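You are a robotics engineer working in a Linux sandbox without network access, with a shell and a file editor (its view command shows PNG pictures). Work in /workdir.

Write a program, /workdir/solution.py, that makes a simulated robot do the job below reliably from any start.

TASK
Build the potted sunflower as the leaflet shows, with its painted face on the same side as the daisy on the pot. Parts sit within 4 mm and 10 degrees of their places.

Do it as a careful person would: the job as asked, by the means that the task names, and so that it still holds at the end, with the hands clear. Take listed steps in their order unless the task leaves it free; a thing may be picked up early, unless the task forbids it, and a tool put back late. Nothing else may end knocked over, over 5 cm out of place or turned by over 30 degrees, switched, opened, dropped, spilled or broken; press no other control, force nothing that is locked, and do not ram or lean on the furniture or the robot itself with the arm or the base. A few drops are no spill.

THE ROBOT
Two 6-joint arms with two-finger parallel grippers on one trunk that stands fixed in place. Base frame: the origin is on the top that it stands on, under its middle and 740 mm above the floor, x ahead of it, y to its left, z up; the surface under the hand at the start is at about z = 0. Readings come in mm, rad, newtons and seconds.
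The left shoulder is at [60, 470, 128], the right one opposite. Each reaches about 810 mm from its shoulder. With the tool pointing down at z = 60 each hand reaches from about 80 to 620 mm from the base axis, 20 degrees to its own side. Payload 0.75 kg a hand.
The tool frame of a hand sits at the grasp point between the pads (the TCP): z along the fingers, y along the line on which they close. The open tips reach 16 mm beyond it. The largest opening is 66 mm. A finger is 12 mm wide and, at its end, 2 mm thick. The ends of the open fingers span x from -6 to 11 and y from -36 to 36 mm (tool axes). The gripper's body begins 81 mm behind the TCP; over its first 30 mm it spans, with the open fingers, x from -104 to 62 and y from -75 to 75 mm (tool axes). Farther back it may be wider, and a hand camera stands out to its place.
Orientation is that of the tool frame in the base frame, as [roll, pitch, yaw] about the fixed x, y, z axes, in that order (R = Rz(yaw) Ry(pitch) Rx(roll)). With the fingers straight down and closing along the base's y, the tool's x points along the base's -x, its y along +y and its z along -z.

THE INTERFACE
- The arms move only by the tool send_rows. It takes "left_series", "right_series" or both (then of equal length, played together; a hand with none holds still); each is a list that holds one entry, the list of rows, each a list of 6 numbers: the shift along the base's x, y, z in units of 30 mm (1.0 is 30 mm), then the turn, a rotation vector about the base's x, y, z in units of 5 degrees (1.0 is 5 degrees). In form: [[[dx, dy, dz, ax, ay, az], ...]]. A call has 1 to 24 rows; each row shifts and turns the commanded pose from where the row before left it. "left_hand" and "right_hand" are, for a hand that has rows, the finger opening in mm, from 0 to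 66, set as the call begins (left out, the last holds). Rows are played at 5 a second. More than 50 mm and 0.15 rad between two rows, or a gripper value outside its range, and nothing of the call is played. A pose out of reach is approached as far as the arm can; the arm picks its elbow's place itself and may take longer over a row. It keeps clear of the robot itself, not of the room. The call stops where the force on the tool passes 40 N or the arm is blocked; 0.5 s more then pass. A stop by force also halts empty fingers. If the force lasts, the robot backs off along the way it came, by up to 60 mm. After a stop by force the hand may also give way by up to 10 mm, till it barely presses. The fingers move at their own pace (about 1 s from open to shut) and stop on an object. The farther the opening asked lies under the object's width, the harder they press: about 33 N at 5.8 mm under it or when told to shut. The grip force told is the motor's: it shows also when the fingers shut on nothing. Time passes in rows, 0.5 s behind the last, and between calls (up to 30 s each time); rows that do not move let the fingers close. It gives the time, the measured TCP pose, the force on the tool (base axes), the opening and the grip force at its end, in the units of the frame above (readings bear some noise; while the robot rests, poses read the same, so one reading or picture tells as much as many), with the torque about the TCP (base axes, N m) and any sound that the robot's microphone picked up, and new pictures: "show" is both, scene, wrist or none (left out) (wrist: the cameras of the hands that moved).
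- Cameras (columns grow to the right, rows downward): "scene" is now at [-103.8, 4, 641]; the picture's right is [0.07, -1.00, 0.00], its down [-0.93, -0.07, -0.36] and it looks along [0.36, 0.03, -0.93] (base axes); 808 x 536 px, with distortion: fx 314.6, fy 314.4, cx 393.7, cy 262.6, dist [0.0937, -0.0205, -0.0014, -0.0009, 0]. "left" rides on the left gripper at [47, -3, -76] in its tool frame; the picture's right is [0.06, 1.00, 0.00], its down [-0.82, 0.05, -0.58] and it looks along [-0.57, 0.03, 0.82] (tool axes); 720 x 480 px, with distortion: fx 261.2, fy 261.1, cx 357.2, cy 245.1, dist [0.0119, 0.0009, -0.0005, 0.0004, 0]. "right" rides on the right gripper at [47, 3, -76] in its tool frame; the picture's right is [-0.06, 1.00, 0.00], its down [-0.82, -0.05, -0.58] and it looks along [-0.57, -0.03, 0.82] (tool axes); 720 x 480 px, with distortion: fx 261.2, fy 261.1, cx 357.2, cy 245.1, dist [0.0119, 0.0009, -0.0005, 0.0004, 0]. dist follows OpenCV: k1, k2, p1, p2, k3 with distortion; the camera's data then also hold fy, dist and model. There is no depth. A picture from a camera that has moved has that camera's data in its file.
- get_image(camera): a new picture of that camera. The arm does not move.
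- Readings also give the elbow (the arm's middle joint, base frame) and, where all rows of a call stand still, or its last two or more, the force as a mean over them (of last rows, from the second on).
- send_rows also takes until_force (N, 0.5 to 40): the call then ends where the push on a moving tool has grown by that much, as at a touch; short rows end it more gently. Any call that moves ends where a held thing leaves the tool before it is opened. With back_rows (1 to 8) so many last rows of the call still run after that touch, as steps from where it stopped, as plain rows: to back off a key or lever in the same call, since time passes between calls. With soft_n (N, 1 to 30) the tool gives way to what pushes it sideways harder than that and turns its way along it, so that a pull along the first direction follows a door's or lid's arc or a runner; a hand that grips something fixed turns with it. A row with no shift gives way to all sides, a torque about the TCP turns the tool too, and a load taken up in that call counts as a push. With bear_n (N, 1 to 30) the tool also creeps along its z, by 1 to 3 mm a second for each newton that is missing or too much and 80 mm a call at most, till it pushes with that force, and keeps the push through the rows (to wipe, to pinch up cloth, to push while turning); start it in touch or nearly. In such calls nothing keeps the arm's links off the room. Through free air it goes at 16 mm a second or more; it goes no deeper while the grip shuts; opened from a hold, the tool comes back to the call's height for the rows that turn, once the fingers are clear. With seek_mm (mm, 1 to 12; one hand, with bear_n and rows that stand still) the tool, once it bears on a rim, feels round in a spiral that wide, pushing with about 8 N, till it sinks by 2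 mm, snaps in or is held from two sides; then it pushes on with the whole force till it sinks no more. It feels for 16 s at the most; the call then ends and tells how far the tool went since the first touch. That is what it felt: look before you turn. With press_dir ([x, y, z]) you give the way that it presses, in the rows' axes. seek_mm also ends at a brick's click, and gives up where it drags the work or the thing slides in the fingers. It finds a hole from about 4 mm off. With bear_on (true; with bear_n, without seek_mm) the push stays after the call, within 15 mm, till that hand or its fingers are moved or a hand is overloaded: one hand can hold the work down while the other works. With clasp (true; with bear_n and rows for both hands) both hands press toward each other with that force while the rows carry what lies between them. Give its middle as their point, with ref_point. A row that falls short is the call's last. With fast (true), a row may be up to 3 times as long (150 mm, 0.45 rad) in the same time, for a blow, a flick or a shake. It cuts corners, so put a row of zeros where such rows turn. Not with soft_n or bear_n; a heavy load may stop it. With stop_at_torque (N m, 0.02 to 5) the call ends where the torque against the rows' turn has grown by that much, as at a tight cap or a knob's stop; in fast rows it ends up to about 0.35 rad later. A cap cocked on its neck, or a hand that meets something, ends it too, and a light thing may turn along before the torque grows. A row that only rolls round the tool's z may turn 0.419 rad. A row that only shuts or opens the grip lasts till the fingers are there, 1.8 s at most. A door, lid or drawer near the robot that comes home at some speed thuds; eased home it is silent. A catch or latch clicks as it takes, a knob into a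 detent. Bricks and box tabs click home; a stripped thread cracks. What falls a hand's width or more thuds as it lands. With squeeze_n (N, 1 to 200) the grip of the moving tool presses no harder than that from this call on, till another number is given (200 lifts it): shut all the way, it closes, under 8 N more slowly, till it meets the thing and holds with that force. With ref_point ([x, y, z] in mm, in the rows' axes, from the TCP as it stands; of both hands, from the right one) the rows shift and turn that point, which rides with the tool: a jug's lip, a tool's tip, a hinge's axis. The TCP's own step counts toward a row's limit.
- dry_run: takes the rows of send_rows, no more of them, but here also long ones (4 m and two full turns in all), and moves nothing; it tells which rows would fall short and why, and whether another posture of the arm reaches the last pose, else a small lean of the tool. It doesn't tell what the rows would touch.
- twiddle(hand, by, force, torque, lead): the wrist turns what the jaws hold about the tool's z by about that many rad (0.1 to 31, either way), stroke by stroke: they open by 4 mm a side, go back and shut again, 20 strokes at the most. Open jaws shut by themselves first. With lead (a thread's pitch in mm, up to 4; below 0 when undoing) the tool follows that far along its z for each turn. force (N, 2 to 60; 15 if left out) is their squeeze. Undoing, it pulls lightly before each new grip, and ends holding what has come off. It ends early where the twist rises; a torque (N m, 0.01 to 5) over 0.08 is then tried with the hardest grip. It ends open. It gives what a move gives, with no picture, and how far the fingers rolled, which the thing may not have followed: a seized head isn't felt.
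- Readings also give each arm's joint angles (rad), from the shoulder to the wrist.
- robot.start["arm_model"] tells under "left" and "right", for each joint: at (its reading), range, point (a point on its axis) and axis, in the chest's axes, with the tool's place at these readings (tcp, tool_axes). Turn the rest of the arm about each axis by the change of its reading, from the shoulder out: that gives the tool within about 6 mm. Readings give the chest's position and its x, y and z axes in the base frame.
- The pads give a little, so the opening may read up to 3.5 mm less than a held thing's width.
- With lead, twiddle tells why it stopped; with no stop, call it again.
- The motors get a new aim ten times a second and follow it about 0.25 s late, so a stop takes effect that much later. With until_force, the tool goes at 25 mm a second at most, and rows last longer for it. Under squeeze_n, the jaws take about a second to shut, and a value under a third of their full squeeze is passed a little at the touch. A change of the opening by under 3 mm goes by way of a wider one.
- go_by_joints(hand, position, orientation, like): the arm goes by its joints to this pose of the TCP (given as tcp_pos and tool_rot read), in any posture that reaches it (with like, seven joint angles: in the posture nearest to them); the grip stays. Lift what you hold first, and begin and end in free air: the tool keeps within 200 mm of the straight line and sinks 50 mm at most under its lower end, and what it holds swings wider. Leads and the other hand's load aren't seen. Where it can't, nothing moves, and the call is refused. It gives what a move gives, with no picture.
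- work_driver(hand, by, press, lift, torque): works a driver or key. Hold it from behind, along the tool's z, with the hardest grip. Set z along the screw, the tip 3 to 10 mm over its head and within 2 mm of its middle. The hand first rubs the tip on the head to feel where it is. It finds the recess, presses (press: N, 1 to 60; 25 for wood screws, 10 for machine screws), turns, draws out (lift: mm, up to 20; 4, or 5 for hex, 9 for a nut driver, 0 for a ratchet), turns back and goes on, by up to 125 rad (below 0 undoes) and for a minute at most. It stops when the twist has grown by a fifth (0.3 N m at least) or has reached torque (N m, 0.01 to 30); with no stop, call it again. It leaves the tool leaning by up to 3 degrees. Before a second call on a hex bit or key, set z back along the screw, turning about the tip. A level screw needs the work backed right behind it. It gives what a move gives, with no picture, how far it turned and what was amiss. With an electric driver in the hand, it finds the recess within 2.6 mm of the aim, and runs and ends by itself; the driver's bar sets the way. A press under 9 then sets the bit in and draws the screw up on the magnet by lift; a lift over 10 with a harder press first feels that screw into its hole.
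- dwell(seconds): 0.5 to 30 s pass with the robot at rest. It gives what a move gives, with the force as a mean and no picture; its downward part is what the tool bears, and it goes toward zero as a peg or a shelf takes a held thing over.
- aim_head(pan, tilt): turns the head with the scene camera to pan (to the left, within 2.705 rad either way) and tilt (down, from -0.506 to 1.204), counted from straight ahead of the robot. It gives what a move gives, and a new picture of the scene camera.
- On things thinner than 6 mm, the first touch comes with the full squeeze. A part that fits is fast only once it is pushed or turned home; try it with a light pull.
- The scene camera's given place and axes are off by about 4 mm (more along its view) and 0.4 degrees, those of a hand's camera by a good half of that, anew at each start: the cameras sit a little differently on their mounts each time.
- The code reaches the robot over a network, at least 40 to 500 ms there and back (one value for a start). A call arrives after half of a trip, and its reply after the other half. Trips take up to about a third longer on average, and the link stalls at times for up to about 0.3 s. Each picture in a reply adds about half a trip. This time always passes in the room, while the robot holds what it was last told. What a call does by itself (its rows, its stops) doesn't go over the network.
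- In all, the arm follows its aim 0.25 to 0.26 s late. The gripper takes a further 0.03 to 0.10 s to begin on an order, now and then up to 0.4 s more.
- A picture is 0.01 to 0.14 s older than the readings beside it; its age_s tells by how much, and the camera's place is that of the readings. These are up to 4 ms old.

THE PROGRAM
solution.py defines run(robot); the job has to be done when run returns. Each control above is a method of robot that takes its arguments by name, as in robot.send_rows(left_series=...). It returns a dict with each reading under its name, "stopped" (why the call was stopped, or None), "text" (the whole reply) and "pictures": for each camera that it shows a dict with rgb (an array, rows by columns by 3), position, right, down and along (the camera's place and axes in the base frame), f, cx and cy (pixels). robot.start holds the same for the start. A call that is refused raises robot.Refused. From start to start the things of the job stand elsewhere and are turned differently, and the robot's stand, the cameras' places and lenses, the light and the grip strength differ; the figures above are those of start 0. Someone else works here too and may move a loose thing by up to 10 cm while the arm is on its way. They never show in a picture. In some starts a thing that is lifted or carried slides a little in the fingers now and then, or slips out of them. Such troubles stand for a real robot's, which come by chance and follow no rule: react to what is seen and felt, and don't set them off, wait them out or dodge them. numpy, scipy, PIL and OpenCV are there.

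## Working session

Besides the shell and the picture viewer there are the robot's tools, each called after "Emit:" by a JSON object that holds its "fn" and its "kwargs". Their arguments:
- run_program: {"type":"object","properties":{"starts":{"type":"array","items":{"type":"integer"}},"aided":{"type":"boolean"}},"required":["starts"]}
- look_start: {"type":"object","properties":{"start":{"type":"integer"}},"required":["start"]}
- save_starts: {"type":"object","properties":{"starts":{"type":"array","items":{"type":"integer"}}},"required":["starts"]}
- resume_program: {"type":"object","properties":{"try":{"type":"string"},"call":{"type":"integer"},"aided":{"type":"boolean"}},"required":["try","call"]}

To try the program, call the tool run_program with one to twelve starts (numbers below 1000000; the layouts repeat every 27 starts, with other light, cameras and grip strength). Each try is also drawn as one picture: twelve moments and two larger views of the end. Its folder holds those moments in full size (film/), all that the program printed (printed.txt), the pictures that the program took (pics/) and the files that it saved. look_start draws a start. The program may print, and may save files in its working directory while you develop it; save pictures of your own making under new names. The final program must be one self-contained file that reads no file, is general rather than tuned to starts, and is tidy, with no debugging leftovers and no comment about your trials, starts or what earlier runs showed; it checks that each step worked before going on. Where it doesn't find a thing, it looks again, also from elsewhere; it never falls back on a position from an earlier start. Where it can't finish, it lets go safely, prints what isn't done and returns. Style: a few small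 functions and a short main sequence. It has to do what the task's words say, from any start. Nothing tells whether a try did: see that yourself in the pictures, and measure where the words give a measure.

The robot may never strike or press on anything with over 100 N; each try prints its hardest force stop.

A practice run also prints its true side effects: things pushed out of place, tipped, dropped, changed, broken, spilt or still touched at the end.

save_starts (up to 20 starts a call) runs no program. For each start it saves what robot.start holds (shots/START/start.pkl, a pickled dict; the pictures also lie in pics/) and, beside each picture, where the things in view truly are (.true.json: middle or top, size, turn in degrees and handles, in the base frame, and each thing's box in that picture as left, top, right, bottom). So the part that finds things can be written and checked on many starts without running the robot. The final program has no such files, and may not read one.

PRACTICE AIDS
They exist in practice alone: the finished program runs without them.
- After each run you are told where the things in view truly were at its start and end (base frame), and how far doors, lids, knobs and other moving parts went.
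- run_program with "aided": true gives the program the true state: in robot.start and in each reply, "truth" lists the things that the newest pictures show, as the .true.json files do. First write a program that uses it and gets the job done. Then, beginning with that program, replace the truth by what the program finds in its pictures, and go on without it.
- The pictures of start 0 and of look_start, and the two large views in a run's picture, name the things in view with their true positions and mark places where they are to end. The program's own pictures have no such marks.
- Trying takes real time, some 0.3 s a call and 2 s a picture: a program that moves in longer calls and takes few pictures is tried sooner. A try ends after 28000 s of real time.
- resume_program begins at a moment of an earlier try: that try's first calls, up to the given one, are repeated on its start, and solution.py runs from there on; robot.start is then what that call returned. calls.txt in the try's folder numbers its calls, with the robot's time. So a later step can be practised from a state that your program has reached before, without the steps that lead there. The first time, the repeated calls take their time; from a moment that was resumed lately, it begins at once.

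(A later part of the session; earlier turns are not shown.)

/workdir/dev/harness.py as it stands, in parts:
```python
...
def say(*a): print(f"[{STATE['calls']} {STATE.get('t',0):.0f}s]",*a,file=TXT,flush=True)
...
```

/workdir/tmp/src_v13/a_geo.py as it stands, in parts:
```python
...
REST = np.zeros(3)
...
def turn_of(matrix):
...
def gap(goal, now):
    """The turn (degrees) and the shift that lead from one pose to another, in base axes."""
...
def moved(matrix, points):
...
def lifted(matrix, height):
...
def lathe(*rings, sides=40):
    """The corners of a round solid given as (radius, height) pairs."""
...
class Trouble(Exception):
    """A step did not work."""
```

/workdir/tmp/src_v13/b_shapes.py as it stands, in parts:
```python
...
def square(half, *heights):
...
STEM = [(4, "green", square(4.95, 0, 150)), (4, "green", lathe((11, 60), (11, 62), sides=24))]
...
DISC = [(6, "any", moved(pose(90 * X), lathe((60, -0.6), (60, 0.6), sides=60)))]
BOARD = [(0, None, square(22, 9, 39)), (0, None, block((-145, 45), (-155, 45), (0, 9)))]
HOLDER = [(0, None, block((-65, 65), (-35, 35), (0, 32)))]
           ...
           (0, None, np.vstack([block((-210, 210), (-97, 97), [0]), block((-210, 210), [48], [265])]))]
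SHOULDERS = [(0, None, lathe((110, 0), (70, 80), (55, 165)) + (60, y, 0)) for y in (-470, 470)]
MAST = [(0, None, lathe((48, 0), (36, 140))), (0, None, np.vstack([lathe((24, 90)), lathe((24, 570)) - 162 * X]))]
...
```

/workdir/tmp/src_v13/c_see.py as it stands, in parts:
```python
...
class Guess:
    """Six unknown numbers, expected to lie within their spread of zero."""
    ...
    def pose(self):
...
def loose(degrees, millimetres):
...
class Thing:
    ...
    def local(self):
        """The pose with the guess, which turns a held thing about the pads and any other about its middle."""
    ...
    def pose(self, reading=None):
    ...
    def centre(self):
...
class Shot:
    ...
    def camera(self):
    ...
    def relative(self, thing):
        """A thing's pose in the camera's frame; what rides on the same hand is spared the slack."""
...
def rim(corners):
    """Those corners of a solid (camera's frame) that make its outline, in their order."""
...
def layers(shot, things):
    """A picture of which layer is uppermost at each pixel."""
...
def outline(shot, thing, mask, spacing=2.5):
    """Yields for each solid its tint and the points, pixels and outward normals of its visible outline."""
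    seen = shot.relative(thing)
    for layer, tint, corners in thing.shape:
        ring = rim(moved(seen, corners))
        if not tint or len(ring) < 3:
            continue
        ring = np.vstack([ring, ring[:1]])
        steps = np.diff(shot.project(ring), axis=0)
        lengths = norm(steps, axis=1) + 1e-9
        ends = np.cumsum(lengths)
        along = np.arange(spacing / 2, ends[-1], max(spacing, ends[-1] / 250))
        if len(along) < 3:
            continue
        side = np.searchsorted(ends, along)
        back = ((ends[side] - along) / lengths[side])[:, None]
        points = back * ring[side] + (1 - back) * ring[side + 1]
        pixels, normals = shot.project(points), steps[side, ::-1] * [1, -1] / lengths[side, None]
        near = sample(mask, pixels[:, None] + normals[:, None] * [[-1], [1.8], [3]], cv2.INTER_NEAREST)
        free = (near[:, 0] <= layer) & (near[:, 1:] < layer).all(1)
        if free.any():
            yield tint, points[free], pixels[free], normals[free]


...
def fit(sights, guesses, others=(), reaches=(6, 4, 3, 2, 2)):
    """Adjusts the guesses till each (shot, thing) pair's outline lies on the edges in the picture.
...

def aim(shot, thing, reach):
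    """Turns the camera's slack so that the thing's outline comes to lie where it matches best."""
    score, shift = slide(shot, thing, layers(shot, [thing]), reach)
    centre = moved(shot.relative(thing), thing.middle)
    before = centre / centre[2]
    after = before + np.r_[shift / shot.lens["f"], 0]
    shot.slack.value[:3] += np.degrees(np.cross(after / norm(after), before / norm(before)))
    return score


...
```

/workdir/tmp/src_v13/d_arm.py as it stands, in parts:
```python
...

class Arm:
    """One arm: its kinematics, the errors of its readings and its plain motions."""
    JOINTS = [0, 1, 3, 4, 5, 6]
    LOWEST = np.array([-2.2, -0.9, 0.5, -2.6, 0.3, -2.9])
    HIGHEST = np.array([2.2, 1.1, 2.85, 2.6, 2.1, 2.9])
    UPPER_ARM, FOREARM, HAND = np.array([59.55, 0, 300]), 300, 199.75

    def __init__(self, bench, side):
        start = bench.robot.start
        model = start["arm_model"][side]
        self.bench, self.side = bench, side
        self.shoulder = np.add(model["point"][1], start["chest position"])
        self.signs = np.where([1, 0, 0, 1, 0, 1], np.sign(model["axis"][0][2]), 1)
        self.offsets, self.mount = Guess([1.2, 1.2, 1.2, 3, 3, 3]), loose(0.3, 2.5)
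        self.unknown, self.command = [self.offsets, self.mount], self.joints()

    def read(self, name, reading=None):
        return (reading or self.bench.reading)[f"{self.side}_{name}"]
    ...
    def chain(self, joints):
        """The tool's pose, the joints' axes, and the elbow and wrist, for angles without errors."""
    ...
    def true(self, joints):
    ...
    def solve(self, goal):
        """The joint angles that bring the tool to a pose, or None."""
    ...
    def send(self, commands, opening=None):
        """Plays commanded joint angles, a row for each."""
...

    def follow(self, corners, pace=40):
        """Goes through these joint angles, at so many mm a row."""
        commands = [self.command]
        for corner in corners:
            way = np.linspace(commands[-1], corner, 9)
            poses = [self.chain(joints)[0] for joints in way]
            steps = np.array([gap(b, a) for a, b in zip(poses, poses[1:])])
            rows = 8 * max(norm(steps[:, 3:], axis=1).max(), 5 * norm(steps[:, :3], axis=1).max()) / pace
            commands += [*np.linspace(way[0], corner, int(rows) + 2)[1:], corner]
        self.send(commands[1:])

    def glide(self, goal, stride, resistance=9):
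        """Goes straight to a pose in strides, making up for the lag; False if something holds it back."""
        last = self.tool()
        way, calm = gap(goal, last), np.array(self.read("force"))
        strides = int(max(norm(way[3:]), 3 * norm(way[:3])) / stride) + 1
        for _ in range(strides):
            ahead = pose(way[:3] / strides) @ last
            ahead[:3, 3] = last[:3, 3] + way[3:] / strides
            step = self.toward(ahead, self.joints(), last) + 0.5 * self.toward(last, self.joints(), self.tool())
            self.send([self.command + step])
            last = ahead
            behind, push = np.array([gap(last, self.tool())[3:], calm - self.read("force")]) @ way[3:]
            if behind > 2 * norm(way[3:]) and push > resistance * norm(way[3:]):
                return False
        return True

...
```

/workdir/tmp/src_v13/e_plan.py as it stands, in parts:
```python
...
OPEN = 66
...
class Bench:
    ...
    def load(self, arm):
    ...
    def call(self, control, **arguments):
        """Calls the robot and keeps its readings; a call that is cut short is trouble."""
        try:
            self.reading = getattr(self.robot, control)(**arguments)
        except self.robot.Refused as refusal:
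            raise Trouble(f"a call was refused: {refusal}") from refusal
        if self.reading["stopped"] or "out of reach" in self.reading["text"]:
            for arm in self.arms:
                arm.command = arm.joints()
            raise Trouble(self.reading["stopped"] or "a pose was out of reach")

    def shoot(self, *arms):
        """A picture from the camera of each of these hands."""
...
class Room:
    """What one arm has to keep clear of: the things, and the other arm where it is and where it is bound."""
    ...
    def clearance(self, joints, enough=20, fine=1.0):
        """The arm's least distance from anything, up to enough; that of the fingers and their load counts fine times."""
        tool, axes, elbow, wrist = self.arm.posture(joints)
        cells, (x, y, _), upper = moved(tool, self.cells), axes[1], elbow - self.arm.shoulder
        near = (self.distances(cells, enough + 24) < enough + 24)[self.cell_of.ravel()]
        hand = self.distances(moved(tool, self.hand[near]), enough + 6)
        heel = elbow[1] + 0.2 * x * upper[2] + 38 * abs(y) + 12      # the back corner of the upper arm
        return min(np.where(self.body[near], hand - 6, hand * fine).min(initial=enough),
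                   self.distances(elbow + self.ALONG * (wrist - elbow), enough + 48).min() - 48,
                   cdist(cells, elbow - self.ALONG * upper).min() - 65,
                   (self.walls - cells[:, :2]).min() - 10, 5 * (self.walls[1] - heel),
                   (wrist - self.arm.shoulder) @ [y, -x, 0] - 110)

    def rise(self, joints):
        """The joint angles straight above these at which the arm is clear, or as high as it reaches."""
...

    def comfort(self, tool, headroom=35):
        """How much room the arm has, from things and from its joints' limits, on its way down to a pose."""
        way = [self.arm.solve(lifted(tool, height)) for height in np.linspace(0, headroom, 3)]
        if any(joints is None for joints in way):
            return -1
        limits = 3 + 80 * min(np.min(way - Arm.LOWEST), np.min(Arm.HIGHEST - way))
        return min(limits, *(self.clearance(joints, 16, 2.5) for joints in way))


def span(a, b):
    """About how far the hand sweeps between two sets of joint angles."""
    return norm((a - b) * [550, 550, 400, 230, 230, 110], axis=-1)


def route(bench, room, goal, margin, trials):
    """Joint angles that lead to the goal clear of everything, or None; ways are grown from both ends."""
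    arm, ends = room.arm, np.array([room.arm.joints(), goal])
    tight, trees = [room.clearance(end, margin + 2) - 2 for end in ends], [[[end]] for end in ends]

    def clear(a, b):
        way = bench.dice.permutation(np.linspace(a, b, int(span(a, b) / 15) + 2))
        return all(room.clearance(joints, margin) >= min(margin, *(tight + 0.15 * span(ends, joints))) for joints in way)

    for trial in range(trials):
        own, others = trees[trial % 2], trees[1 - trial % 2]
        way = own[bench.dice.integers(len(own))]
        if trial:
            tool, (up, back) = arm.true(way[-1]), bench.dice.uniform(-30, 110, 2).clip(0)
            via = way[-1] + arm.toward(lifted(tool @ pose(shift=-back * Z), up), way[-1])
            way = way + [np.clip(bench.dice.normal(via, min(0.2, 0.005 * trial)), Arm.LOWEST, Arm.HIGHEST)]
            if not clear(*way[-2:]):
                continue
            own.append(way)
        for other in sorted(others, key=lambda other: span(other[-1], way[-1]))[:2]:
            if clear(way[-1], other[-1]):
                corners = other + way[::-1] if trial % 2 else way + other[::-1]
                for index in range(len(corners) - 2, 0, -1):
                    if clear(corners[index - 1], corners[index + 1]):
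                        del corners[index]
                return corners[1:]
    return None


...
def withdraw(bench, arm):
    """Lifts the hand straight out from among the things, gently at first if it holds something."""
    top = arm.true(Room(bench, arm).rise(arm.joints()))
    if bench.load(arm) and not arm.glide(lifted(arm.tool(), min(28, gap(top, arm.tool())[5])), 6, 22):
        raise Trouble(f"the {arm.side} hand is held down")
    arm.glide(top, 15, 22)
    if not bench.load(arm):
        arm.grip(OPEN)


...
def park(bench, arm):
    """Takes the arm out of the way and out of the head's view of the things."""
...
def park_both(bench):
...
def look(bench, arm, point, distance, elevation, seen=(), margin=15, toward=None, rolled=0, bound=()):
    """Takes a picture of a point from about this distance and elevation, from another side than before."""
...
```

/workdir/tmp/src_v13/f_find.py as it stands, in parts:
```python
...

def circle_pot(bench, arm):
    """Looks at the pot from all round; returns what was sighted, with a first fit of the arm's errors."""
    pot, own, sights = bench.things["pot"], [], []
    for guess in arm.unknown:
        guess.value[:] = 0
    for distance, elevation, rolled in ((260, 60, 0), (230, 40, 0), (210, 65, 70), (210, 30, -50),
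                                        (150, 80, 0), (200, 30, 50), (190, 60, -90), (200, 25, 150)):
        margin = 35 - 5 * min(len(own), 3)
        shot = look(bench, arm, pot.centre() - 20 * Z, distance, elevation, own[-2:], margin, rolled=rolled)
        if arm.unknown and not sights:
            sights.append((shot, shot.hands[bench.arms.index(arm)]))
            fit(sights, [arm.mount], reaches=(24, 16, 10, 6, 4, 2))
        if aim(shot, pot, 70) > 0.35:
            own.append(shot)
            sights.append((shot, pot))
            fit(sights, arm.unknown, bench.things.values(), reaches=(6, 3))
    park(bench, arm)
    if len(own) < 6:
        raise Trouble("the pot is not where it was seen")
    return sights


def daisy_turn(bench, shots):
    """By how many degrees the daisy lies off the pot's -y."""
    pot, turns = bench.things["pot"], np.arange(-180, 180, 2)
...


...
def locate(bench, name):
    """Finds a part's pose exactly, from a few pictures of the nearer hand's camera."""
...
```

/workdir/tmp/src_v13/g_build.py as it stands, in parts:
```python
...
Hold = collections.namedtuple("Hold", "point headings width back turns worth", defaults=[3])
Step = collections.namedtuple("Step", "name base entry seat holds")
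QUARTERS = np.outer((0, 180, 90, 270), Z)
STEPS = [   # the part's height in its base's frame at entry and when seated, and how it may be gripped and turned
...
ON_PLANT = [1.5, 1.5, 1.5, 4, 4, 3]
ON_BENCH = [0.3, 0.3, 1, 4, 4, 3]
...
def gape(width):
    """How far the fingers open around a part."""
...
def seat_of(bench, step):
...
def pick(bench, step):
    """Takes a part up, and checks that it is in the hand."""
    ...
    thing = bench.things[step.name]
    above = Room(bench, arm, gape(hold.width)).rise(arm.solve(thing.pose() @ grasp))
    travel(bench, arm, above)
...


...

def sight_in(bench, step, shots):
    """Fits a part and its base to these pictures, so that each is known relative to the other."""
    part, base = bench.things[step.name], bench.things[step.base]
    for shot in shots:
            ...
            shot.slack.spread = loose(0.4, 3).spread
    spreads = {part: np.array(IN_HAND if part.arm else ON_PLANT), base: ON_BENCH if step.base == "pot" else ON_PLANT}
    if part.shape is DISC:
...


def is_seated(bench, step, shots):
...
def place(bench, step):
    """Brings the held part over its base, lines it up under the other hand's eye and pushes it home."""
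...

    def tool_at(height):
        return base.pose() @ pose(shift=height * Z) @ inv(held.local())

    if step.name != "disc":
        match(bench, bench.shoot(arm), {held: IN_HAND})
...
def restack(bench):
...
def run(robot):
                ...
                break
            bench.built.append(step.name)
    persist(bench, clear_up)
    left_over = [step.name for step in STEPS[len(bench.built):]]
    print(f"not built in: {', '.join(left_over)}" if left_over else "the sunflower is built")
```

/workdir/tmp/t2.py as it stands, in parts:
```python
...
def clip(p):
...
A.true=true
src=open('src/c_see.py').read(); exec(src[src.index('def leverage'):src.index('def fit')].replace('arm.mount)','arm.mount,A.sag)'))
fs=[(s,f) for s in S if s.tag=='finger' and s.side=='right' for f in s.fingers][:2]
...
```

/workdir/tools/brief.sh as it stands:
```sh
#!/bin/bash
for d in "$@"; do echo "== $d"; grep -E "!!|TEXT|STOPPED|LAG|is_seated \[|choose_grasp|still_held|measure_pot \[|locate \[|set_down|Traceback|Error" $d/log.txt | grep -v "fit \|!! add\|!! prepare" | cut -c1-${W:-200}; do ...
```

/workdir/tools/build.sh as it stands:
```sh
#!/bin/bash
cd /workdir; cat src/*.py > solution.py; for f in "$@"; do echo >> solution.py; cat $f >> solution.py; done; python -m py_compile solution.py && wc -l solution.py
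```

```bash
cd /workdir; python3 - <<'E'
import re
def sub(f,a,b):
    s=open('src/'+f).read(); assert s.count(a)==1,(f,a,s.count(a)); open('src/'+f,'w').write(s.replace(a,b))
# shapes
sub('b_shapes.py','lathe((110, 0), (70, 80), (55, 165))','lathe((120, 0), (118, 60), (110, 90), (78, 170))')
sub('b_shapes.py','square(22, 9, 39)','square(24, 9, 39)')
# hidden feet
sub('c_see.py','''    seen = shot.relative(thing)
    for layer, tint, corners in thing.shape:
        ring = rim(moved(seen, corners))
        if not tint''','''    seen, camera = shot.relative(thing), shot.camera()
    in_stand = not thing.arm and (thing.shape is STEM or thing.shape is DISC)
    hidden_below = thing.centre()[2] - 38 if in_stand else -np.inf
    for layer, tint, corners in thing.shape:
        ring = rim(moved(seen, corners))
        if not tint''')
sub('c_see.py','(near[:, 1:] < layer).all(1)\n','(near[:, 1:] < layer).all(1) & (moved(camera, points)[:, 2] > hidden_below)\n')
sub('c_see.py','''def aim(shot, thing, reach):''','''def aim(shot, thing, reach, stride=2.0):''')
sub('c_see.py','layers(shot, [thing]), reach)\n    centre','layers(shot, [thing]), reach, stride)\n    centre')
# arm
sub('d_arm.py','loose(0.3, 2.5)','Guess([0.3, 0.3, 0.3, 2.5, 2.5, 3.5])')
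sub('d_arm.py','''        self.unknown, self.command = [self.offsets, self.mount], self.joints()
''','''        self.unknown, self.command = [self.offsets, self.mount], self.joints()
        self.barred = np.zeros((0, 6))      # joint angles beyond which the robot would not go
''')
s=open('src/d_arm.py').read()
a=s.index('    def follow(self'); b=s.index('    def glide(self')
s=s[:a]+'''    def sweep(self, corners, pace=40):
        """Goes through these joint angles at so many mm a row; the command's lead over the joints fades on the way."""
        points = [self.joints()]
        for corner in corners:
            poses = [self.chain(joints)[0] for joints in np.linspace(points[-1], corner, 9)]
            steps = np.array([gap(b, a) for a, b in zip(poses, poses[1:])])
            rows = 8 * max(norm(steps[:, 3:], axis=1).max(), 5 * norm(steps[:, :3], axis=1).max()) / pace
            points += [*np.linspace(points[-1], corner, int(rows) + 2)[1:], corner]
        gone = np.cumsum(span(np.diff(points, axis=0), 0))
        self.send(points[1:] + np.outer(np.exp(-gone / 500), self.command - points[0]))

    def follow(self, corners):
        """The same, but it halts shortly before the end to take up how far the arm hangs behind."""
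        before, last = [self.joints(), *corners][-2:]
        self.sweep([*corners[:-1], last + (before - last) * 90 / max(span(before, last), 180)])
        self.sweep([last])

'''+s[b:]
s=s.replace('''class Arm:''','''def span(a, b):
    """About how far the hand sweeps between two sets of joint angles."""
    return norm((a - b) * [550, 550, 400, 230, 230, 110], axis=-1)


class Arm:''')
open('src/d_arm.py','w').write(s)
# plan
sub('e_plan.py','''def span(a, b):
    """About how far the hand sweeps between two sets of joint angles."""
    return norm((a - b) * [550, 550, 400, 230, 230, 110], axis=-1)


''','')
sub('e_plan.py','''                arm.command = arm.joints()
''','''                arm.command = arm.joints()
                if f"{arm.side} hand out of reach" in self.reading["text"]:
                    arm.barred = np.vstack([arm.barred, arm.joints()])
''')
sub('e_plan.py','''                   (wrist - self.arm.shoulder) @ [y, -x, 0] - 110)''','''                   (wrist - self.arm.shoulder) @ [y, -x, 0] - 110,
                   span(self.arm.barred, joints).min(initial=np.inf) - 30)''')
s=open('src/e_plan.py').read()
a=s.index('    def comfort(self'); b=s.index('def route(')
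s=s[:a]+'''    def comfort(self, tool, headroom=36):
        """How much room the arm has, from things and from its joints' limits, on its way down to a pose."""
        room = 16
        for height in np.linspace(0, headroom, headroom // 12 + 1):
            joints = self.arm.solve(lifted(tool, height))
            if joints is None or room < 4:
                return -1
            room = min(room, self.clearance(joints, 16, 2.5), 3 + 80 * min(*joints - Arm.LOWEST, *Arm.HIGHEST - joints))
        return room


'''+s[b:]
open('src/e_plan.py','w').write(s)
sub('e_plan.py','top = arm.true(Room(bench, arm).rise(arm.joints()))','top = arm.true(Room(bench, arm, None if bench.load(arm) else OPEN).rise(arm.joints()))')
# find
s=open('src/f_find.py').read()
a=s.index('def circle_pot('); b=s.index('def daisy_turn(')
s=s[:a]+'''def sight_fingers(bench, arm):
    """Fits the place of a hand's camera to the fingers that it sees; the best of several starts counts."""
    shot, fits = bench.shoot(arm)[0], []
    sights = [(shot, shot.hands[bench.arms.index(arm)])]
    for shift in 5 * np.vstack([np.eye(3), -np.eye(3)]):
        arm.offsets.value, arm.mount.value = np.zeros(6), np.r_[REST, shift]
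        fits.append((fit(sights, [arm.mount], reaches=(16, 10, 6, 4, 2))[0, 1], arm.mount.value))
    arm.mount.value = max(fits, key=first)[1]
    return sights


def circle_pot(bench, arm):
    """Looks at the pot from all round; returns what was sighted, with a first fit of the arm's errors."""
    pot, own, misses = bench.things["pot"], [], 0
    sights = sight_fingers(bench, arm) if arm.unknown else []
    for distance, elevation, rolled in ((260, 60, 0), (230, 40, 0), (210, 65, 70), (210, 30, -50),
                                        (150, 80, 0), (200, 30, 50), (190, 60, -90), (200, 25, 150)):
        shot = look(bench, arm, pot.centre() - 20 * Z, distance, elevation, own[-2:], 35 - 5 * min(len(own), 3), rolled=rolled)
        if aim(shot, pot, 70 if len(own) < 4 else 25, 3) > 0.4:
            own.append(shot)
            sights.append((shot, pot))
            fit(sights, arm.unknown, bench.things.values(), reaches=(8, 5, 3))
        elif (misses := misses + 1) > 1 or len(own) > 2:
            raise Trouble("the pot is not where it was seen")
    park(bench, arm)
    return sights


'''+s[b:]
open('src/f_find.py','w').write(s)
# build
s=open('src/g_build.py').read()
a=s.index('QUARTERS = '); b=s.index('HOVER = ')
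s=s[:a]+'''QUARTERS, HALVES = np.outer((0, 180, 90, 270), Z), np.outer((0, 180), Z)
STEPS = [   # the part's height in its base's frame at entry and when seated, and how it may be gripped and turned
    Step("stem", "pot", 72, 37, [Hold(105 * Z, (0, 90, 180, 270), 10, 0, QUARTERS)]),
    Step("leaves", "stem", 150, 62, [Hold(11.5 * Z, headings, 24, back, HALVES)
                                     for headings in ((0, 180), (-30, 30, 150, 210)) for back in (0, 4)]),
    Step("clip", "stem", 150, 134, [Hold(30 * Z, (0, 180), 15.5, 0, HALVES), Hold(30 * Z, (90, 270), 39.4, 3, HALVES, 2)]),
    Step("disc", "clip", 101, 83, [Hold(REST, (0, 180), 1.2, 6, [REST]),
                                   Hold(REST, (0, 180), 1.2, 6, np.outer((6, -6, 20, -20, 40, -40), Y), 0.5)]),
]
IN_HAND = [1.5, 6, 4, 3, 0.6, 3]      # a held part slides and turns between the pads, but hardly any other way
LET_GO = [2, 2, 2, 4, 4, 3]
STANDING = [0.3, 0.3, 1.5, 4, 4, 3]
LEAN = pose(-1.5 * X, (0, 2, 0))      # the disc is seated against one lip of its wide slot, lest it sink across it
'''+s[b:]
open('src/g_build.py','w').write(s)
sub('g_build.py','above = Room(bench, arm, gape(hold.width)).rise(','above = Room(bench, arm).rise(')
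sub('g_build.py','else ON_PLANT), base: ON_BENCH if step.base == "pot" else ON_PLANT}','else LET_GO), base: STANDING}')
sub('g_build.py','''    sight_in(bench, step, shots)
    misses = [inv(seat_of(bench, step) @ pose(turn)) @ bench.things[step.name].pose() for turn in step.holds[0].turns]
    return any(norm(miss[:3, 3]) < 3.2 and norm(turn_of(miss)) < 7 for miss in misses)''','''    """Whether these pictures show a part in its place; it cannot sit any lower than that."""
    sight_in(bench, step, shots)
    misses = [inv(seat_of(bench, step) @ pose(turn)) @ bench.things[step.name].pose() for turn in step.holds[0].turns]
    return any(norm(miss[:3, 3].clip([-99, -99, 0])) < 3.3 and norm(turn_of(miss)) < 7 for miss in misses)''')
sub('g_build.py','''    def tool_at(height):
        return base.pose() @ pose(shift=height * Z) @ inv(held.local())
''','''    def tool_at(height):
        lean = LEAN if step.name == "disc" and height < step.entry - 12 else pose()
        return base.pose() @ pose(shift=height * Z) @ lean @ inv(held.local())
''')
sub('g_build.py','''            bench.built.append(step.name)
''','''            bench.built.append(step.name)
            restack(bench)
''')
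E
grep -n "ON_PLANT\|ON_BENCH" src/*; python3 --version; cat runs/014_start0/printed.txt | tail -3; (python3 tools/fake.py 5 14 17 1 18 25 0 2 3 4 6 7 8 > tmp/f1.txt &  python3 tools/fake.py 9 10 11 12 13 15 16 19 20 21 22 23 24 26 > tmp/f2.txt; wait); cut -c1-250 tmp/f1.txt tmp/f2.txt
```

```text
Python 3.13.15
the disc does not sit right
the sunflower is built
t 1003.4 calls 552 cpu 106
 5 t651 c358 p76 cpu39 | stem r0 10 16/16 | leaves r3 20 11/10 | clip r1 15 16/15 | disc l0 0 15/12 | <the sunflower is built>
14 t622 c351 p76 cpu39 | stem r0 5 16/16 | leaves r0 10 6/5 | clip r0 10 11/12 | disc l0 5 15/16 | <the sunflower is built>
17 t670 c368 p76 cpu37 | stem r0 0 16/16 | leaves r1 40 8/13 | clip r0 0 13/16 | disc r0 55 13/16 | <the sunflower is built>
 1 t704 c375 p76 cpu34 | stem r0 5 16/16 | leaves r1 25 12/13 | clip r0 40 10/16 | disc l0 0 15/11 | <the sunflower is built>
18 t631 c352 p76 cpu35 | stem r0 5 16/16 | leaves r1 25 14/13 | clip r0 10 11/15 | disc l0 5 15/14 | <the sunflower is built>
25 t617 c349 p76 cpu33 | stem r0 5 16/16 | leaves r1 25 15/13 | clip r0 10 11/16 | disc l0 5 15/14 | <the sunflower is built>
 0 t638 c354 p76 cpu32 | stem r0 0 14/14 | leaves r1 25 16/13 | clip r0 10 11/16 | disc l0 5 15/16 | <the sunflower is built>
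 2 t632 c356 p76 cpu37 | stem r0 0 16/16 | leaves r1 25 15/13 | clip r0 25 9/16 | disc l0 10 15/16 | <the sunflower is built>
 3 t644 c353 p76 cpu33 | stem r0 10 15/14 | leaves r1 25 16/13 | clip r0 15 11/14 | disc l0 0 15/12 | <the sunflower is built>
 4 t654 c361 p76 cpu33 | stem r0 0 16/16 | leaves r1 10 11/8 | clip r0 0 10/16 | disc l0 30 15/13 | <the sunflower is built>
 6 t666 c357 p76 cpu34 | stem r0 0 14/14 | leaves r1 10 16/8 | clip r0 10 11/16 | disc l0 10 15/16 | <the sunflower is built>
 7 t642 c356 p76 cpu35 | stem r0 0 16/16 | leaves r1 10 16/8 | clip r0 0 13/13 | disc l0 15 15/16 | <the sunflower is built>
 8 t614 c352 p76 cpu32 | stem r0 15 16/16 | leaves l1 35 15/16 | clip r0 20 10/16 | disc l0 0 15/13 | <the sunflower is built>
 9 t638 c352 p76 cpu35 | stem r0 10 14/16 | leaves r1 25 16/13 | clip r0 15 11/16 | disc l0 5 15/16 | <the sunflower is built>
10 t670 c364 p76 cpu34 | stem r0 5 16/13 | leaves r1 25 16/13 | clip r0 20 11/10 | disc l0 0 15/13 | <the sunflower is built>
11 t613 c348 p76 cpu31 | stem r0 5 13/16 | leaves r1 25 16/13 | clip r0 15 11/10 | disc l0 10 15/13 | <the sunflower is built>
12 t639 c355 p76 cpu31 | stem r0 5 16/15 | leaves r1 25 16/13 | clip r0 25 10/15 | disc l0 0 15/13 | <the sunflower is built>
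13 t638 c367 p80 cpu39 | stem r0 0 13/16 | leaves r1 25 16/13 | clip r0 5 12/16 | disc l0 5 15/14 | <the right hand finds no place to look from> | <the sunflower is built>
15 t649 c361 p76 cpu37 | stem r0 0 16/16 | leaves r1 25 16/13 | clip r0 25 10/10 | disc l0 10 15/14 | <the sunflower is built>
16 t649 c356 p76 cpu36 | stem r0 5 16/13 | leaves r1 15 16/9 | clip r0 15 11/16 | disc l0 5 15/13 | <the sunflower is built>
19 t638 c355 p76 cpu32 | stem r0 5 16/16 | leaves r1 25 16/13 | clip r0 10 11/12 | disc l0 5 15/16 | <the sunflower is built>
20 t688 c379 p80 cpu37 | stem r0 0 14/16 | <the left hand finds no place to look from> | leaves l1 35 14/16 | clip r0 0 13/14 | disc l0 10 15/16 | <the sunflower is built>
21 t628 c357 p76 cpu29 | stem r0 0 16/16 | leaves r1 25 16/13 | clip r0 0 13/16 | disc l0 20 15/16 | <the sunflower is built>
22 t633 c355 p76 cpu33 | stem r0 0 16/16 | leaves r0 25 13/9 | clip r0 10 11/10 | disc l0 25 15/12 | <the sunflower is built>
23 t630 c353 p76 cpu29 | stem r0 0 14/14 | leaves r1 25 15/13 | clip r0 10 11/16 | disc l0 30 15/13 | <the sunflower is built>
24 t646 c352 p76 cpu38 | stem r0 10 13/16 | leaves r1 25 16/13 | clip r0 15 11/16 | disc l0 0 15/13 | <the sunflower is built>
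26 t621 c351 p76 cpu32 | stem r0 10 16/15 | leaves r1 25 14/13 | clip r0 15 11/11 | disc l0 0 15/12 | <the sunflower is built>
```

```bash
cd /workdir; cat > dev/rep.py <<'E'
_clear=clear_up
VARIANTS=[(0,0),(1.5,2),(1.5,1.1),(2.5,2.5),(0.7,1.8)]
def clear_up(bench):
    global LEAN,VARIANTS
    if len(bench.built)==4:
        todo,VARIANTS=VARIANTS,[]
        for t,o in todo:
            LEAN=pose(-t*X,(0,o,0))
            try:
                restack(bench); park_both(bench); locate(bench,'disc'); pick(bench,STEPS[3]); is_seated(bench,STEPS[3],place(bench,STEPS[3]))
                m=inv(seat_of(bench,STEPS[3]))@bench.things['disc'].pose(); T=STATE['truth']; P,D=T['daisy pot'],T['sunflower disc']
                say('VARIANT',t,o,m[:3,3],turn_of(m),'true',moved(pose(-P['yaw']*Z),np.subtract(D['centre'],P['centre'])),D['tilt'])
            except Trouble as e: say('VARIANT',t,o,e); break
    _clear(bench)
E
tools/build.sh dev/harness.py dev/rep.py
```

```text
1316 solution.py
```

Emit:
{"fn": "run_program", "kwargs": {"starts": [5,17,2,3,4,8], "aided": true}}

```text
start 5: the program ran to its end; ended at 793 s after 407 calls; force stops 0; side effects: none; picture: runs/018_start5/film.png
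truly, at the start (base frame, mm): daisy pot middle [157.0, 64.0, 36.0], turned -22.0 degrees; square stem middle [210.0, -108.0, 86.0], turned -90.0 degrees; leaf pair middle [184.0, -67.0, 25.0], turned -179.0 degrees; disc clip middle [26.0, -204.0, 21.0], turned -74.0 degrees; sunflower disc middle [124.0, 256.0, 70.0], turned -59.0 degrees; sunflower leaflet middle [389.0, 85.0, 133.0], turned -94.0 degrees; flower parts board middle [159.0, -163.0, 20.0], turned -90.0 degrees; sunflower disc holder middle [126.0, 258.0, 16.0], turned -59.0 degrees
truly, at the end (base frame, mm): daisy pot middle [102.0, 72.0, 36.0], turned -22.0 degrees; square stem middle [102.0, 72.0, 112.0], turned -22.0 degrees; leaf pair middle [102.0, 72.0, 114.0], turned -22.0 degrees; disc clip middle [102.0, 72.0, 192.0], turned -22.0 degrees; sunflower disc middle [103.0, 73.0, 254.0], turned -22.0 degrees; sunflower leaflet middle [389.0, 85.0, 133.0], turned -94.0 degrees; flower parts board middle [158.0, -165.0, 20.0], turned -90.0 degrees; sunflower disc holder middle [125.0, 259.0, 16.0], turned -59.0 degrees
the pot is not where it was seen
solution.py:355: RuntimeWarning: divide by zero encountered in power
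  step = np.linalg.solve(weighted @ rows + np.diag(spread ** -2.0), weighted @ misfits - values / spread ** 2)
solution.py:355: RuntimeWarning: invalid value encountered in divide
  step = np.linalg.solve(weighted @ rows + np.diag(spread ** -2.0), weighted @ misfits - values / spread ** 2)
the disc or the clip is not where it should be
elf.tree = cKDTree(np.vstack([moved(thing.pose(), thing.points()) for thing in things]
                ~~~~~~~^^^^^^^^^^^^^^^^^^^^^^^^^^^^^^^^^^^^^^^^^^^^^^^^^^^^^^^^^^^^^^^^^^^^
                                  + [bulk(bench, other, joints) for joints in [other.joints(), *bound]]),
                                  ^^^^^^^^^^^^^^^^^^^^^^^^^^^^^^^^^^^^^^^^^^^^^^^^^^^^^^^^^^^^^^^^^^^^^^^
                        leafsize=32, compact_nodes=False, balanced_tree=False)
                        ^^^^^^^^^^^^^^^^^^^^^^^^^^^^^^^^^^^^^^^^^^^^^^^^^^^^^^
  File "scipy/spatial/_ckdtree.pyx", line 560, in scipy.spatial._ckdtree.cKDTree.__init__
ValueError: data must be finite, check for nan or inf values

t 793.0 calls 407 cpu 101

start 17: the program ran to its end; ended at 771 s after 394 calls; force stops 0; side effects: none; picture: runs/018_start17/film.png
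truly, at the start (base frame, mm): daisy pot middle [124.0, -6.0, 36.0], turned -85.0 degrees; square stem middle [130.0, -155.0, 86.0], turned -96.0 degrees; leaf pair middle [158.0, -345.0, 16.0], turned -14.0 degrees; disc clip middle [93.0, -205.0, 30.0], turned 55.0 degrees; sunflower disc middle [111.0, 247.0, 70.0], turned -111.0 degrees; sunflower disc holder middle [114.0, 246.0, 16.0], turned -111.0 degrees; brush box middle [220.0, -773.0, 10.0], turned 1.0 degrees
truly, at the end (base frame, mm): daisy pot middle [124.0, -6.0, 36.0], turned -85.0 degrees; square stem middle [124.0, -6.0, 112.0], turned -85.0 degrees; leaf pair middle [125.0, -6.0, 114.0], turned -86.0 degrees; disc clip middle [124.0, -5.0, 192.0], turned 95.0 degrees; sunflower disc middle [121.0, -5.0, 254.0], turned -85.0 degrees; sunflower leaflet middle [326.0, 17.0, 133.0], turned -93.0 degrees; sunflower disc holder middle [111.0, 248.0, 16.0], turned -110.0 degrees; flower parts board middle [74.0, -205.0, 20.0], turned -96.0 degrees
solution.py:355: RuntimeWarning: divide by zero encountered in power
  step = np.linalg.solve(weighted @ rows + np.diag(spread ** -2.0), weighted @ misfits - values / spread ** 2)
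solution.py:355: RuntimeWarning: invalid value encountered in divide
  step = np.linalg.solve(weighted @ rows + np.diag(spread ** -2.0), weighted @ misfits - values / spread ** 2)
the disc or the clip is not where it should be
elf.tree = cKDTree(np.vstack([moved(thing.pose(), thing.points()) for thing in things]
                ~~~~~~~^^^^^^^^^^^^^^^^^^^^^^^^^^^^^^^^^^^^^^^^^^^^^^^^^^^^^^^^^^^^^^^^^^^^
                                  + [bulk(bench, other, joints) for joints in [other.joints(), *bound]]),
                                  ^^^^^^^^^^^^^^^^^^^^^^^^^^^^^^^^^^^^^^^^^^^^^^^^^^^^^^^^^^^^^^^^^^^^^^^
                        leafsize=32, compact_nodes=False, balanced_tree=False)
                        ^^^^^^^^^^^^^^^^^^^^^^^^^^^^^^^^^^^^^^^^^^^^^^^^^^^^^^
  File "scipy/spatial/_ckdtree.pyx", line 560, in scipy.spatial._ckdtree.cKDTree.__init__
ValueError: data must be finite, check for nan or inf values

t 770.4 calls 394 cpu 92

start 2: the program ran to its end; ended at 655 s after 418 calls; force stops 0; side effects: none; picture: runs/018_start2/film.png
truly, at the start (base frame, mm): daisy pot middle [145.0, 10.0, 36.0], turned -71.0 degrees; square stem middle [177.0, -169.0, 86.0], turned -92.0 degrees; leaf pair middle [34.0, -216.0, 25.0], turned 157.0 degrees; disc clip middle [102.0, -317.0, 30.0], turned -167.0 degrees; sunflower disc middle [171.0, 165.0, 70.0], turned -75.0 degrees; sunflower leaflet middle [372.0, 92.0, 133.0], turned -99.0 degrees; flower parts board middle [125.0, -223.0, 20.0], turned -92.0 degrees; brush box middle [270.0, -773.0, 10.0], turned 1.0 degrees
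truly, at the end (base frame, mm): daisy pot middle [145.0, 10.0, 36.0], turned -71.0 degrees; square stem middle [146.0, 10.0, 112.0], turned -161.0 degrees; leaf pair middle [145.0, 10.0, 114.0], turned 109.0 degrees; disc clip middle [145.0, 10.0, 192.0], turned 109.0 degrees; sunflower disc middle [148.0, 11.0, 254.0], turned -71.0 degrees; flower parts board middle [124.0, -224.0, 20.0], turned -92.0 degrees; sunflower leaflet middle [372.0, 92.0, 133.0], turned -99.0 degrees; sunflower disc holder middle [173.0, 167.0, 16.0], turned -75.0 degrees
solution.py:355: RuntimeWarning: divide by zero encountered in power
  step = np.linalg.solve(weighted @ rows + np.diag(spread ** -2.0), weighted @ misfits - values / spread ** 2)
solution.py:355: RuntimeWarning: invalid value encountered in divide
  step = np.linalg.solve(weighted @ rows + np.diag(spread ** -2.0), weighted @ misfits - values / spread ** 2)
the disc or the clip is not where it should be
elf.tree = cKDTree(np.vstack([moved(thing.pose(), thing.points()) for thing in things]
                ~~~~~~~^^^^^^^^^^^^^^^^^^^^^^^^^^^^^^^^^^^^^^^^^^^^^^^^^^^^^^^^^^^^^^^^^^^^
                                  + [bulk(bench, other, joints) for joints in [other.joints(), *bound]]),
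                                  ^^^^^^^^^^^^^^^^^^^^^^^^^^^^^^^^^^^^^^^^^^^^^^^^^^^^^^^^^^^^^^^^^^^^^^^
                        leafsize=32, compact_nodes=False, balanced_tree=False)
                        ^^^^^^^^^^^^^^^^^^^^^^^^^^^^^^^^^^^^^^^^^^^^^^^^^^^^^^
  File "scipy/spatial/_ckdtree.pyx", line 560, in scipy.spatial._ckdtree.cKDTree.__init__
ValueError: data must be finite, check for nan or inf values

t 654.7 calls 418 cpu 75

start 3: the program ran to its end; ended at 793 s after 442 calls; force stops 0; side effects: none; picture: runs/018_start3/film.png
truly, at the start (base frame, mm): daisy pot middle [148.0, 64.0, 36.0], turned -79.0 degrees; square stem middle [191.0, -109.0, 86.0], turned -91.0 degrees; leaf pair middle [284.0, -257.0, 16.0], turned -32.0 degrees; disc clip middle [165.0, -296.0, 21.0], turned -105.0 degrees; sunflower disc middle [122.0, 286.0, 70.0], turned -105.0 degrees; sunflower leaflet middle [362.0, 66.0, 133.0], turned -88.0 degrees; flower parts board middle [140.0, -163.0, 20.0], turned -91.0 degrees; sunflower disc holder middle [124.0, 286.0, 16.0], turned -105.0 degrees
truly, at the end (base frame, mm): daisy pot middle [148.0, 64.0, 36.0], turned -79.0 degrees; square stem middle [148.0, 63.0, 112.0], turned 11.0 degrees; leaf pair middle [148.0, 63.0, 114.0], turned 100.0 degrees; disc clip middle [148.0, 63.0, 192.0], turned 98.0 degrees; sunflower disc middle [150.0, 64.0, 254.0], turned -82.0 degrees; flower parts board middle [140.0, -165.0, 20.0], turned -92.0 degrees; sunflower leaflet middle [362.0, 66.0, 133.0], turned -88.0 degrees; sunflower disc holder middle [122.0, 287.0, 16.0], turned -105.0 degrees
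the fingers missed the stem
the clip does not sit right
solution.py:355: RuntimeWarning: divide by zero encountered in power
  step = np.linalg.solve(weighted @ rows + np.diag(spread ** -2.0), weighted @ misfits - values / spread ** 2)
solution.py:355: RuntimeWarning: invalid value encountered in divide
  step = np.linalg.solve(weighted @ rows + np.diag(spread ** -2.0), weighted @ misfits - values / spread ** 2)
the disc or the clip is not where it should be
elf.tree = cKDTree(np.vstack([moved(thing.pose(), thing.points()) for thing in things]
                ~~~~~~~^^^^^^^^^^^^^^^^^^^^^^^^^^^^^^^^^^^^^^^^^^^^^^^^^^^^^^^^^^^^^^^^^^^^
                                  + [bulk(bench, other, joints) for joints in [other.joints(), *bound]]),
                                  ^^^^^^^^^^^^^^^^^^^^^^^^^^^^^^^^^^^^^^^^^^^^^^^^^^^^^^^^^^^^^^^^^^^^^^^
                        leafsize=32, compact_nodes=False, balanced_tree=False)
                        ^^^^^^^^^^^^^^^^^^^^^^^^^^^^^^^^^^^^^^^^^^^^^^^^^^^^^^
  File "scipy/spatial/_ckdtree.pyx", line 560, in scipy.spatial._ckdtree.cKDTree.__init__
ValueError: data must be finite, check for nan or inf values

t 792.9 calls 442 cpu 90

start 4: the program ran to its end; ended at 800 s after 402 calls; force stops 0; side effects: none; picture: runs/018_start4/film.png
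truly, at the start (base frame, mm): daisy pot middle [144.0, 3.0, 36.0], turned 0.0 degrees; square stem middle [188.0, -176.0, 86.0], turned -82.0 degrees; leaf pair middle [131.0, -291.0, 25.0], turned 104.0 degrees; disc clip middle [153.0, -101.0, 21.0], turned -166.0 degrees; sunflower disc middle [189.0, 208.0, 70.0], turned -109.0 degrees; sunflower leaflet middle [381.0, -24.0, 133.0], turned -93.0 degrees; sunflower disc holder middle [192.0, 207.0, 16.0], turned -109.0 degrees; flower parts board middle [146.0, -238.0, 20.0], turned -82.0 degrees
truly, at the end (base frame, mm): daisy pot middle [144.0, 3.0, 36.0], turned 0.0 degrees; square stem middle [144.0, 3.0, 112.0], turned -89.0 degrees; leaf pair middle [144.0, 2.0, 114.0], turned 1.0 degrees; disc clip middle [145.0, 2.0, 191.0], turned -180.0 degrees; sunflower disc middle [145.0, 0.0, 254.0], turned 0.0 degrees; flower parts board middle [145.0, -240.0, 20.0], turned -81.0 degrees; sunflower leaflet middle [381.0, -24.0, 133.0], turned -93.0 degrees; sunflower disc holder middle [188.0, 209.0, 16.0], turned -109.0 degrees
a pose was out of reach
solution.py:355: RuntimeWarning: divide by zero encountered in power
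  step = np.linalg.solve(weighted @ rows + np.diag(spread ** -2.0), weighted @ misfits - values / spread ** 2)
solution.py:355: RuntimeWarning: invalid value encountered in divide
  step = np.linalg.solve(weighted @ rows + np.diag(spread ** -2.0), weighted @ misfits - values / spread ** 2)
the disc or the clip is not where it should be
elf.tree = cKDTree(np.vstack([moved(thing.pose(), thing.points()) for thing in things]
                ~~~~~~~^^^^^^^^^^^^^^^^^^^^^^^^^^^^^^^^^^^^^^^^^^^^^^^^^^^^^^^^^^^^^^^^^^^^
                                  + [bulk(bench, other, joints) for joints in [other.joints(), *bound]]),
                                  ^^^^^^^^^^^^^^^^^^^^^^^^^^^^^^^^^^^^^^^^^^^^^^^^^^^^^^^^^^^^^^^^^^^^^^^
                        leafsize=32, compact_nodes=False, balanced_tree=False)
                        ^^^^^^^^^^^^^^^^^^^^^^^^^^^^^^^^^^^^^^^^^^^^^^^^^^^^^^
  File "scipy/spatial/_ckdtree.pyx", line 560, in scipy.spatial._ckdtree.cKDTree.__init__
ValueError: data must be finite, check for nan or inf values

t 799.3 calls 402 cpu 91

start 8: the program ran to its end; ended at 796 s after 331 calls; force stops 0; side effects: none; picture: runs/018_start8/film.png
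truly, at the start (base frame, mm): daisy pot middle [186.0, 76.0, 36.0], turned -88.0 degrees; square stem middle [198.0, -115.0, 86.0], turned -90.0 degrees; leaf pair middle [109.0, -217.0, 25.0], turned 83.0 degrees; disc clip middle [40.0, -210.0, 21.0], turned 48.0 degrees; sunflower disc middle [122.0, 254.0, 70.0], turned -82.0 degrees; sunflower leaflet middle [375.0, 63.0, 133.0], turned -88.0 degrees; flower parts board middle [148.0, -170.0, 20.0], turned -90.0 degrees; sunflower disc holder middle [124.0, 254.0, 16.0], turned -82.0 degrees
truly, at the end (base frame, mm): daisy pot middle [186.0, 76.0, 36.0], turned -88.0 degrees; square stem middle [186.0, 77.0, 112.0], turned -88.0 degrees; leaf pair middle [108.0, -218.0, 25.0], turned 82.0 degrees; disc clip middle [38.0, -210.0, 21.0], turned 47.0 degrees; sunflower disc middle [122.0, 254.0, 70.0], turned -82.0 degrees; sunflower disc holder middle [124.0, 254.0, 16.0], turned -82.0 degrees; brush box middle [270.0, -723.0, 10.0], turned 1.0 degrees; flower parts board middle [147.0, -172.0, 20.0], turned -90.0 degrees; sunflower leaflet middle [375.0, 63.0, 133.0], turned -88.0 degrees
the leaves was moved
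the leaves was moved
the leaves was moved
the leaves was moved
the leaves was moved
the leaves was moved
the leaves was moved
the leaves was moved
not built in: leaves, clip, disc
t 796.1 calls 331 cpu 93
```

```bash
cd /workdir; W=190 tools/brief.sh runs/018_start{3,4,8} | grep -v "Error\|Traceback"; grep -h "fit sight_fingers" runs/018*/log.txt | awk '{print $6,$7,$8,$9,$10,$11,$12,$13}' | head -0; grep -n "fit pick" runs/018_start8/log.txt
```

```text
== runs/018_start3
[68 172s] measure_pot [] 22.4s  pot[4.7 2.1 2.1]y0.8t0.0/0
[82 207s] locate ['stem'] 2.2s  stem[ 6.2  3.1 -1.3]y146.2t0.2/0
[84 213s] choose_grasp ['stem'] 0.4s right width 10 back 0 worth 3 lean 10
[94 229s] !! pick Trouble('the fingers missed the stem')
[113 270s] locate ['stem'] 2.0s  stem[ 6.6  2.9 -2.4]y179.5t0.5/0
[115 277s] choose_grasp ['stem'] 0.4s right width 10 back 0 worth 3 lean 10
[177 363s] is_seated ['stem'] 0.6s True [ 0.1 -0.4  0.7] [-0.2 -0.1  1.6]
[193 405s] locate ['leaves'] 2.2s  leaves[ 8.8  4.1 -1.4]y-179.0t0.3/0
[195 411s] choose_grasp ['leaves'] 1.8s right width 24 back 4 worth 3 lean 25
[270 503s] is_seated ['leaves'] 0.5s True [ 0.3 -0.2 -0.9] [-0.  -0.1  0.2]
[287 549s] locate ['clip'] 1.9s  clip[8.4 4.6 0.9]y-178.7t0.1/0
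[289 555s] choose_grasp ['clip'] 1.1s right width 15.5 back 0 worth 3 lean 15
[352 636s] is_seated ['clip'] 0.6s False [-2.6 -4.5 -0.5] [-0.1  0.3 -0.2]
[368 676s] locate ['clip'] 1.9s  clip[5.4 3.  0.6]y-179.9t0.1/0
[368 676s] is_seated ['clip'] 0.7s True [-0.   0.1 -1.5] [-0.4  0.  -1.9]
[382 708s] locate ['disc'] 1.9s  disc[ 5.4  3.3 -0.5]y0.0t2.6/93
[384 714s] choose_grasp ['disc'] 1.4s left width 1.2 back 6 worth 3 lean 0
[442 793s] !! sight_in Trouble('the disc or the clip is not where it should be')
[442 793s] !! is_seated Trouble('the disc or the clip is not where it should be')
== runs/018_start4
[67 177s] measure_pot [] 22.3s  pot[0.7 2.4 2.1]y1.0t0.0/0
[79 203s] locate ['stem'] 2.0s  stem[ 2.   3.6 -1.4]y90.2t0.2/0
[81 210s] choose_grasp ['stem'] 0.1s right width 10 back 0 worth 3 lean 0
[139 300s] is_seated ['stem'] 0.5s True [ 0.7 -0.3  0.3] [-0.2 -0.2  0.4]
[156 349s] locate ['leaves'] 2.0s  leaves[ 3.6  2.9 -1.3]y0.4t0.3/0
[158 355s] choose_grasp ['leaves'] 4.8s right width 24 back 4 worth 3 lean 10
[222 456s] is_seated ['leaves'] 0.5s True [-0.4 -0.6 -0.3] [-0.3 -0.1  0.4]
[238 500s] locate ['clip'] 2.1s  clip[2.8 3.2 1.3]y-179.4t0.9/0
[241 510s] choose_grasp ['clip'] 1.6s right width 15.5 back 0 worth 3 lean 0
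[277 567s] TEXT left hand out of reach, approached as far as the arm can: row 15 (row 15: the arm is stretched; short by 25.0 mm and 0.035 rad)
[277 567s] !! place Trouble('a pose was out of reach')
[277 567s] still_held [] 0.0s True
[327 661s] is_seated ['clip'] 0.5s True [ 0.6 -0.3  1.4] [-0.4  0.   0.4]
[342 703s] locate ['disc'] 2.7s  disc[-0.4  1.9  0.7]y0.3t2.7/93
[344 708s] choose_grasp ['disc'] 0.4s left width 1.2 back 6 worth 3 lean 30
[402 799s] !! sight_in Trouble('the disc or the clip is not where it should be')
[402 799s] !! is_seated Trouble('the disc or the clip is not where it should be')
== runs/018_start8
[68 183s] measure_pot [] 21.5s  pot[-9.7  1.9  2.1]y-0.1t0.0/0
[82 218s] locate ['stem'] 2.3s  stem[-3.9  2.3 -1.1]y92.0t0.1/0
[84 224s] choose_grasp ['stem'] 0.4s right width 10 back 0 worth 3 lean 15
[151 323s] is_seated ['stem'] 0.6s True [-1.3  0.1 -0.5] [-0.3  0.4  0.4]
[167 365s] locate ['leaves'] 2.1s  leaves[-1.1 -0.5 -0.9]y2.0t0.1/0
[169 373s] choose_grasp ['leaves'] 1.1s left width 24 back 4 worth 3 lean 35
[175 387s] !! pick Trouble('the leaves was moved')
[190 424s] locate ['leaves'] 2.2s  leaves[-1.1 -0.3 -1. ]y1.9t0.1/0
[192 431s] choose_grasp ['leaves'] 1.0s left width 24 back 4 worth 3 lean 35
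[197 444s] !! pick Trouble('the leaves was moved')
[213 487s] locate ['leaves'] 2.4s  leaves[-0.8 -0.2 -0.6]y1.9t0.1/0
[215 493s] choose_grasp ['leaves'] 1.1s left width 24 back 4 worth 3 lean 35
[220 506s] !! pick Trouble('the leaves was moved')
[234 541s] locate ['leaves'] 2.1s  leaves[-0.9 -0.5 -1. ]y1.9t0.1/0
[236 548s] choose_grasp ['leaves'] 1.0s left width 24 back 4 worth 3 lean 35
[241 561s] !! pick Trouble('the leaves was moved')
[256 599s] locate ['leaves'] 1.9s  leaves[-1.2 -0.5 -0.6]y1.9t0.1/0
[258 605s] choose_grasp ['leaves'] 0.9s left width 24 back 4 worth 3 lean 35
[263 618s] !! pick Trouble('the leaves was moved')
[277 654s] locate ['leaves'] 2.2s  leaves[-1.1 -0.2 -0.9]y1.8t0.1/0
[279 660s] choose_grasp ['leaves'] 1.2s left width 24 back 4 worth 3 lean 35
[284 672s] !! pick Trouble('the leaves was moved')
[299 708s] locate ['leaves'] 2.2s  leaves[-0.9 -0.5 -0.8]y1.9t0.0/0
[301 716s] choose_grasp ['leaves'] 1.1s left width 24 back 4 worth 3 lean 35
[307 729s] !! pick Trouble('the leaves was moved')
[322 766s] locate ['leaves'] 2.2s  leaves[-1.2 -0.4 -0.6]y1.9t0.1/0
[324 773s] choose_grasp ['leaves'] 1.0s left width 24 back 4 worth 3 lean 35
[328 785s] !! pick Trouble('the leaves was moved')
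30:[87 231s] fit pick ['stem'] 117/127 [-0.   0.5 -0.2 -0.7 -0.2  0.4]
84:[175 387s] fit pick ['leaves'] 25/253 [-0.1 -0.5 -2.2 -0.4  0.9 -0.4]
95:[197 444s] fit pick ['leaves'] 25/253 [-0.1 -0.8 -2.2 -0.3  1.2 -0. ]
106:[220 506s] fit pick ['leaves'] 26/252 [-0.1 -0.6 -2.2 -0.1  1.  -0.1]
117:[241 561s] fit pick ['leaves'] 24/254 [-0.  -0.4 -2.2 -0.3  0.9 -0.2]
128:[263 618s] fit pick ['leaves'] 28/257 [-0.2 -0.5 -2.3  0.   1.2  0.1]
139:[284 672s] fit pick ['leaves'] 24/255 [-0.  -0.5 -2.  -0.1  1.1 -0.1]
150:[307 729s] fit pick ['leaves'] 27/254 [-0.1 -0.6 -2.2 -0.   1.1  0.1]
161:[328 785s] fit pick ['leaves'] 26/253 [-0.1 -0.5 -2.2 -0.1  1.2 -0.2]
```

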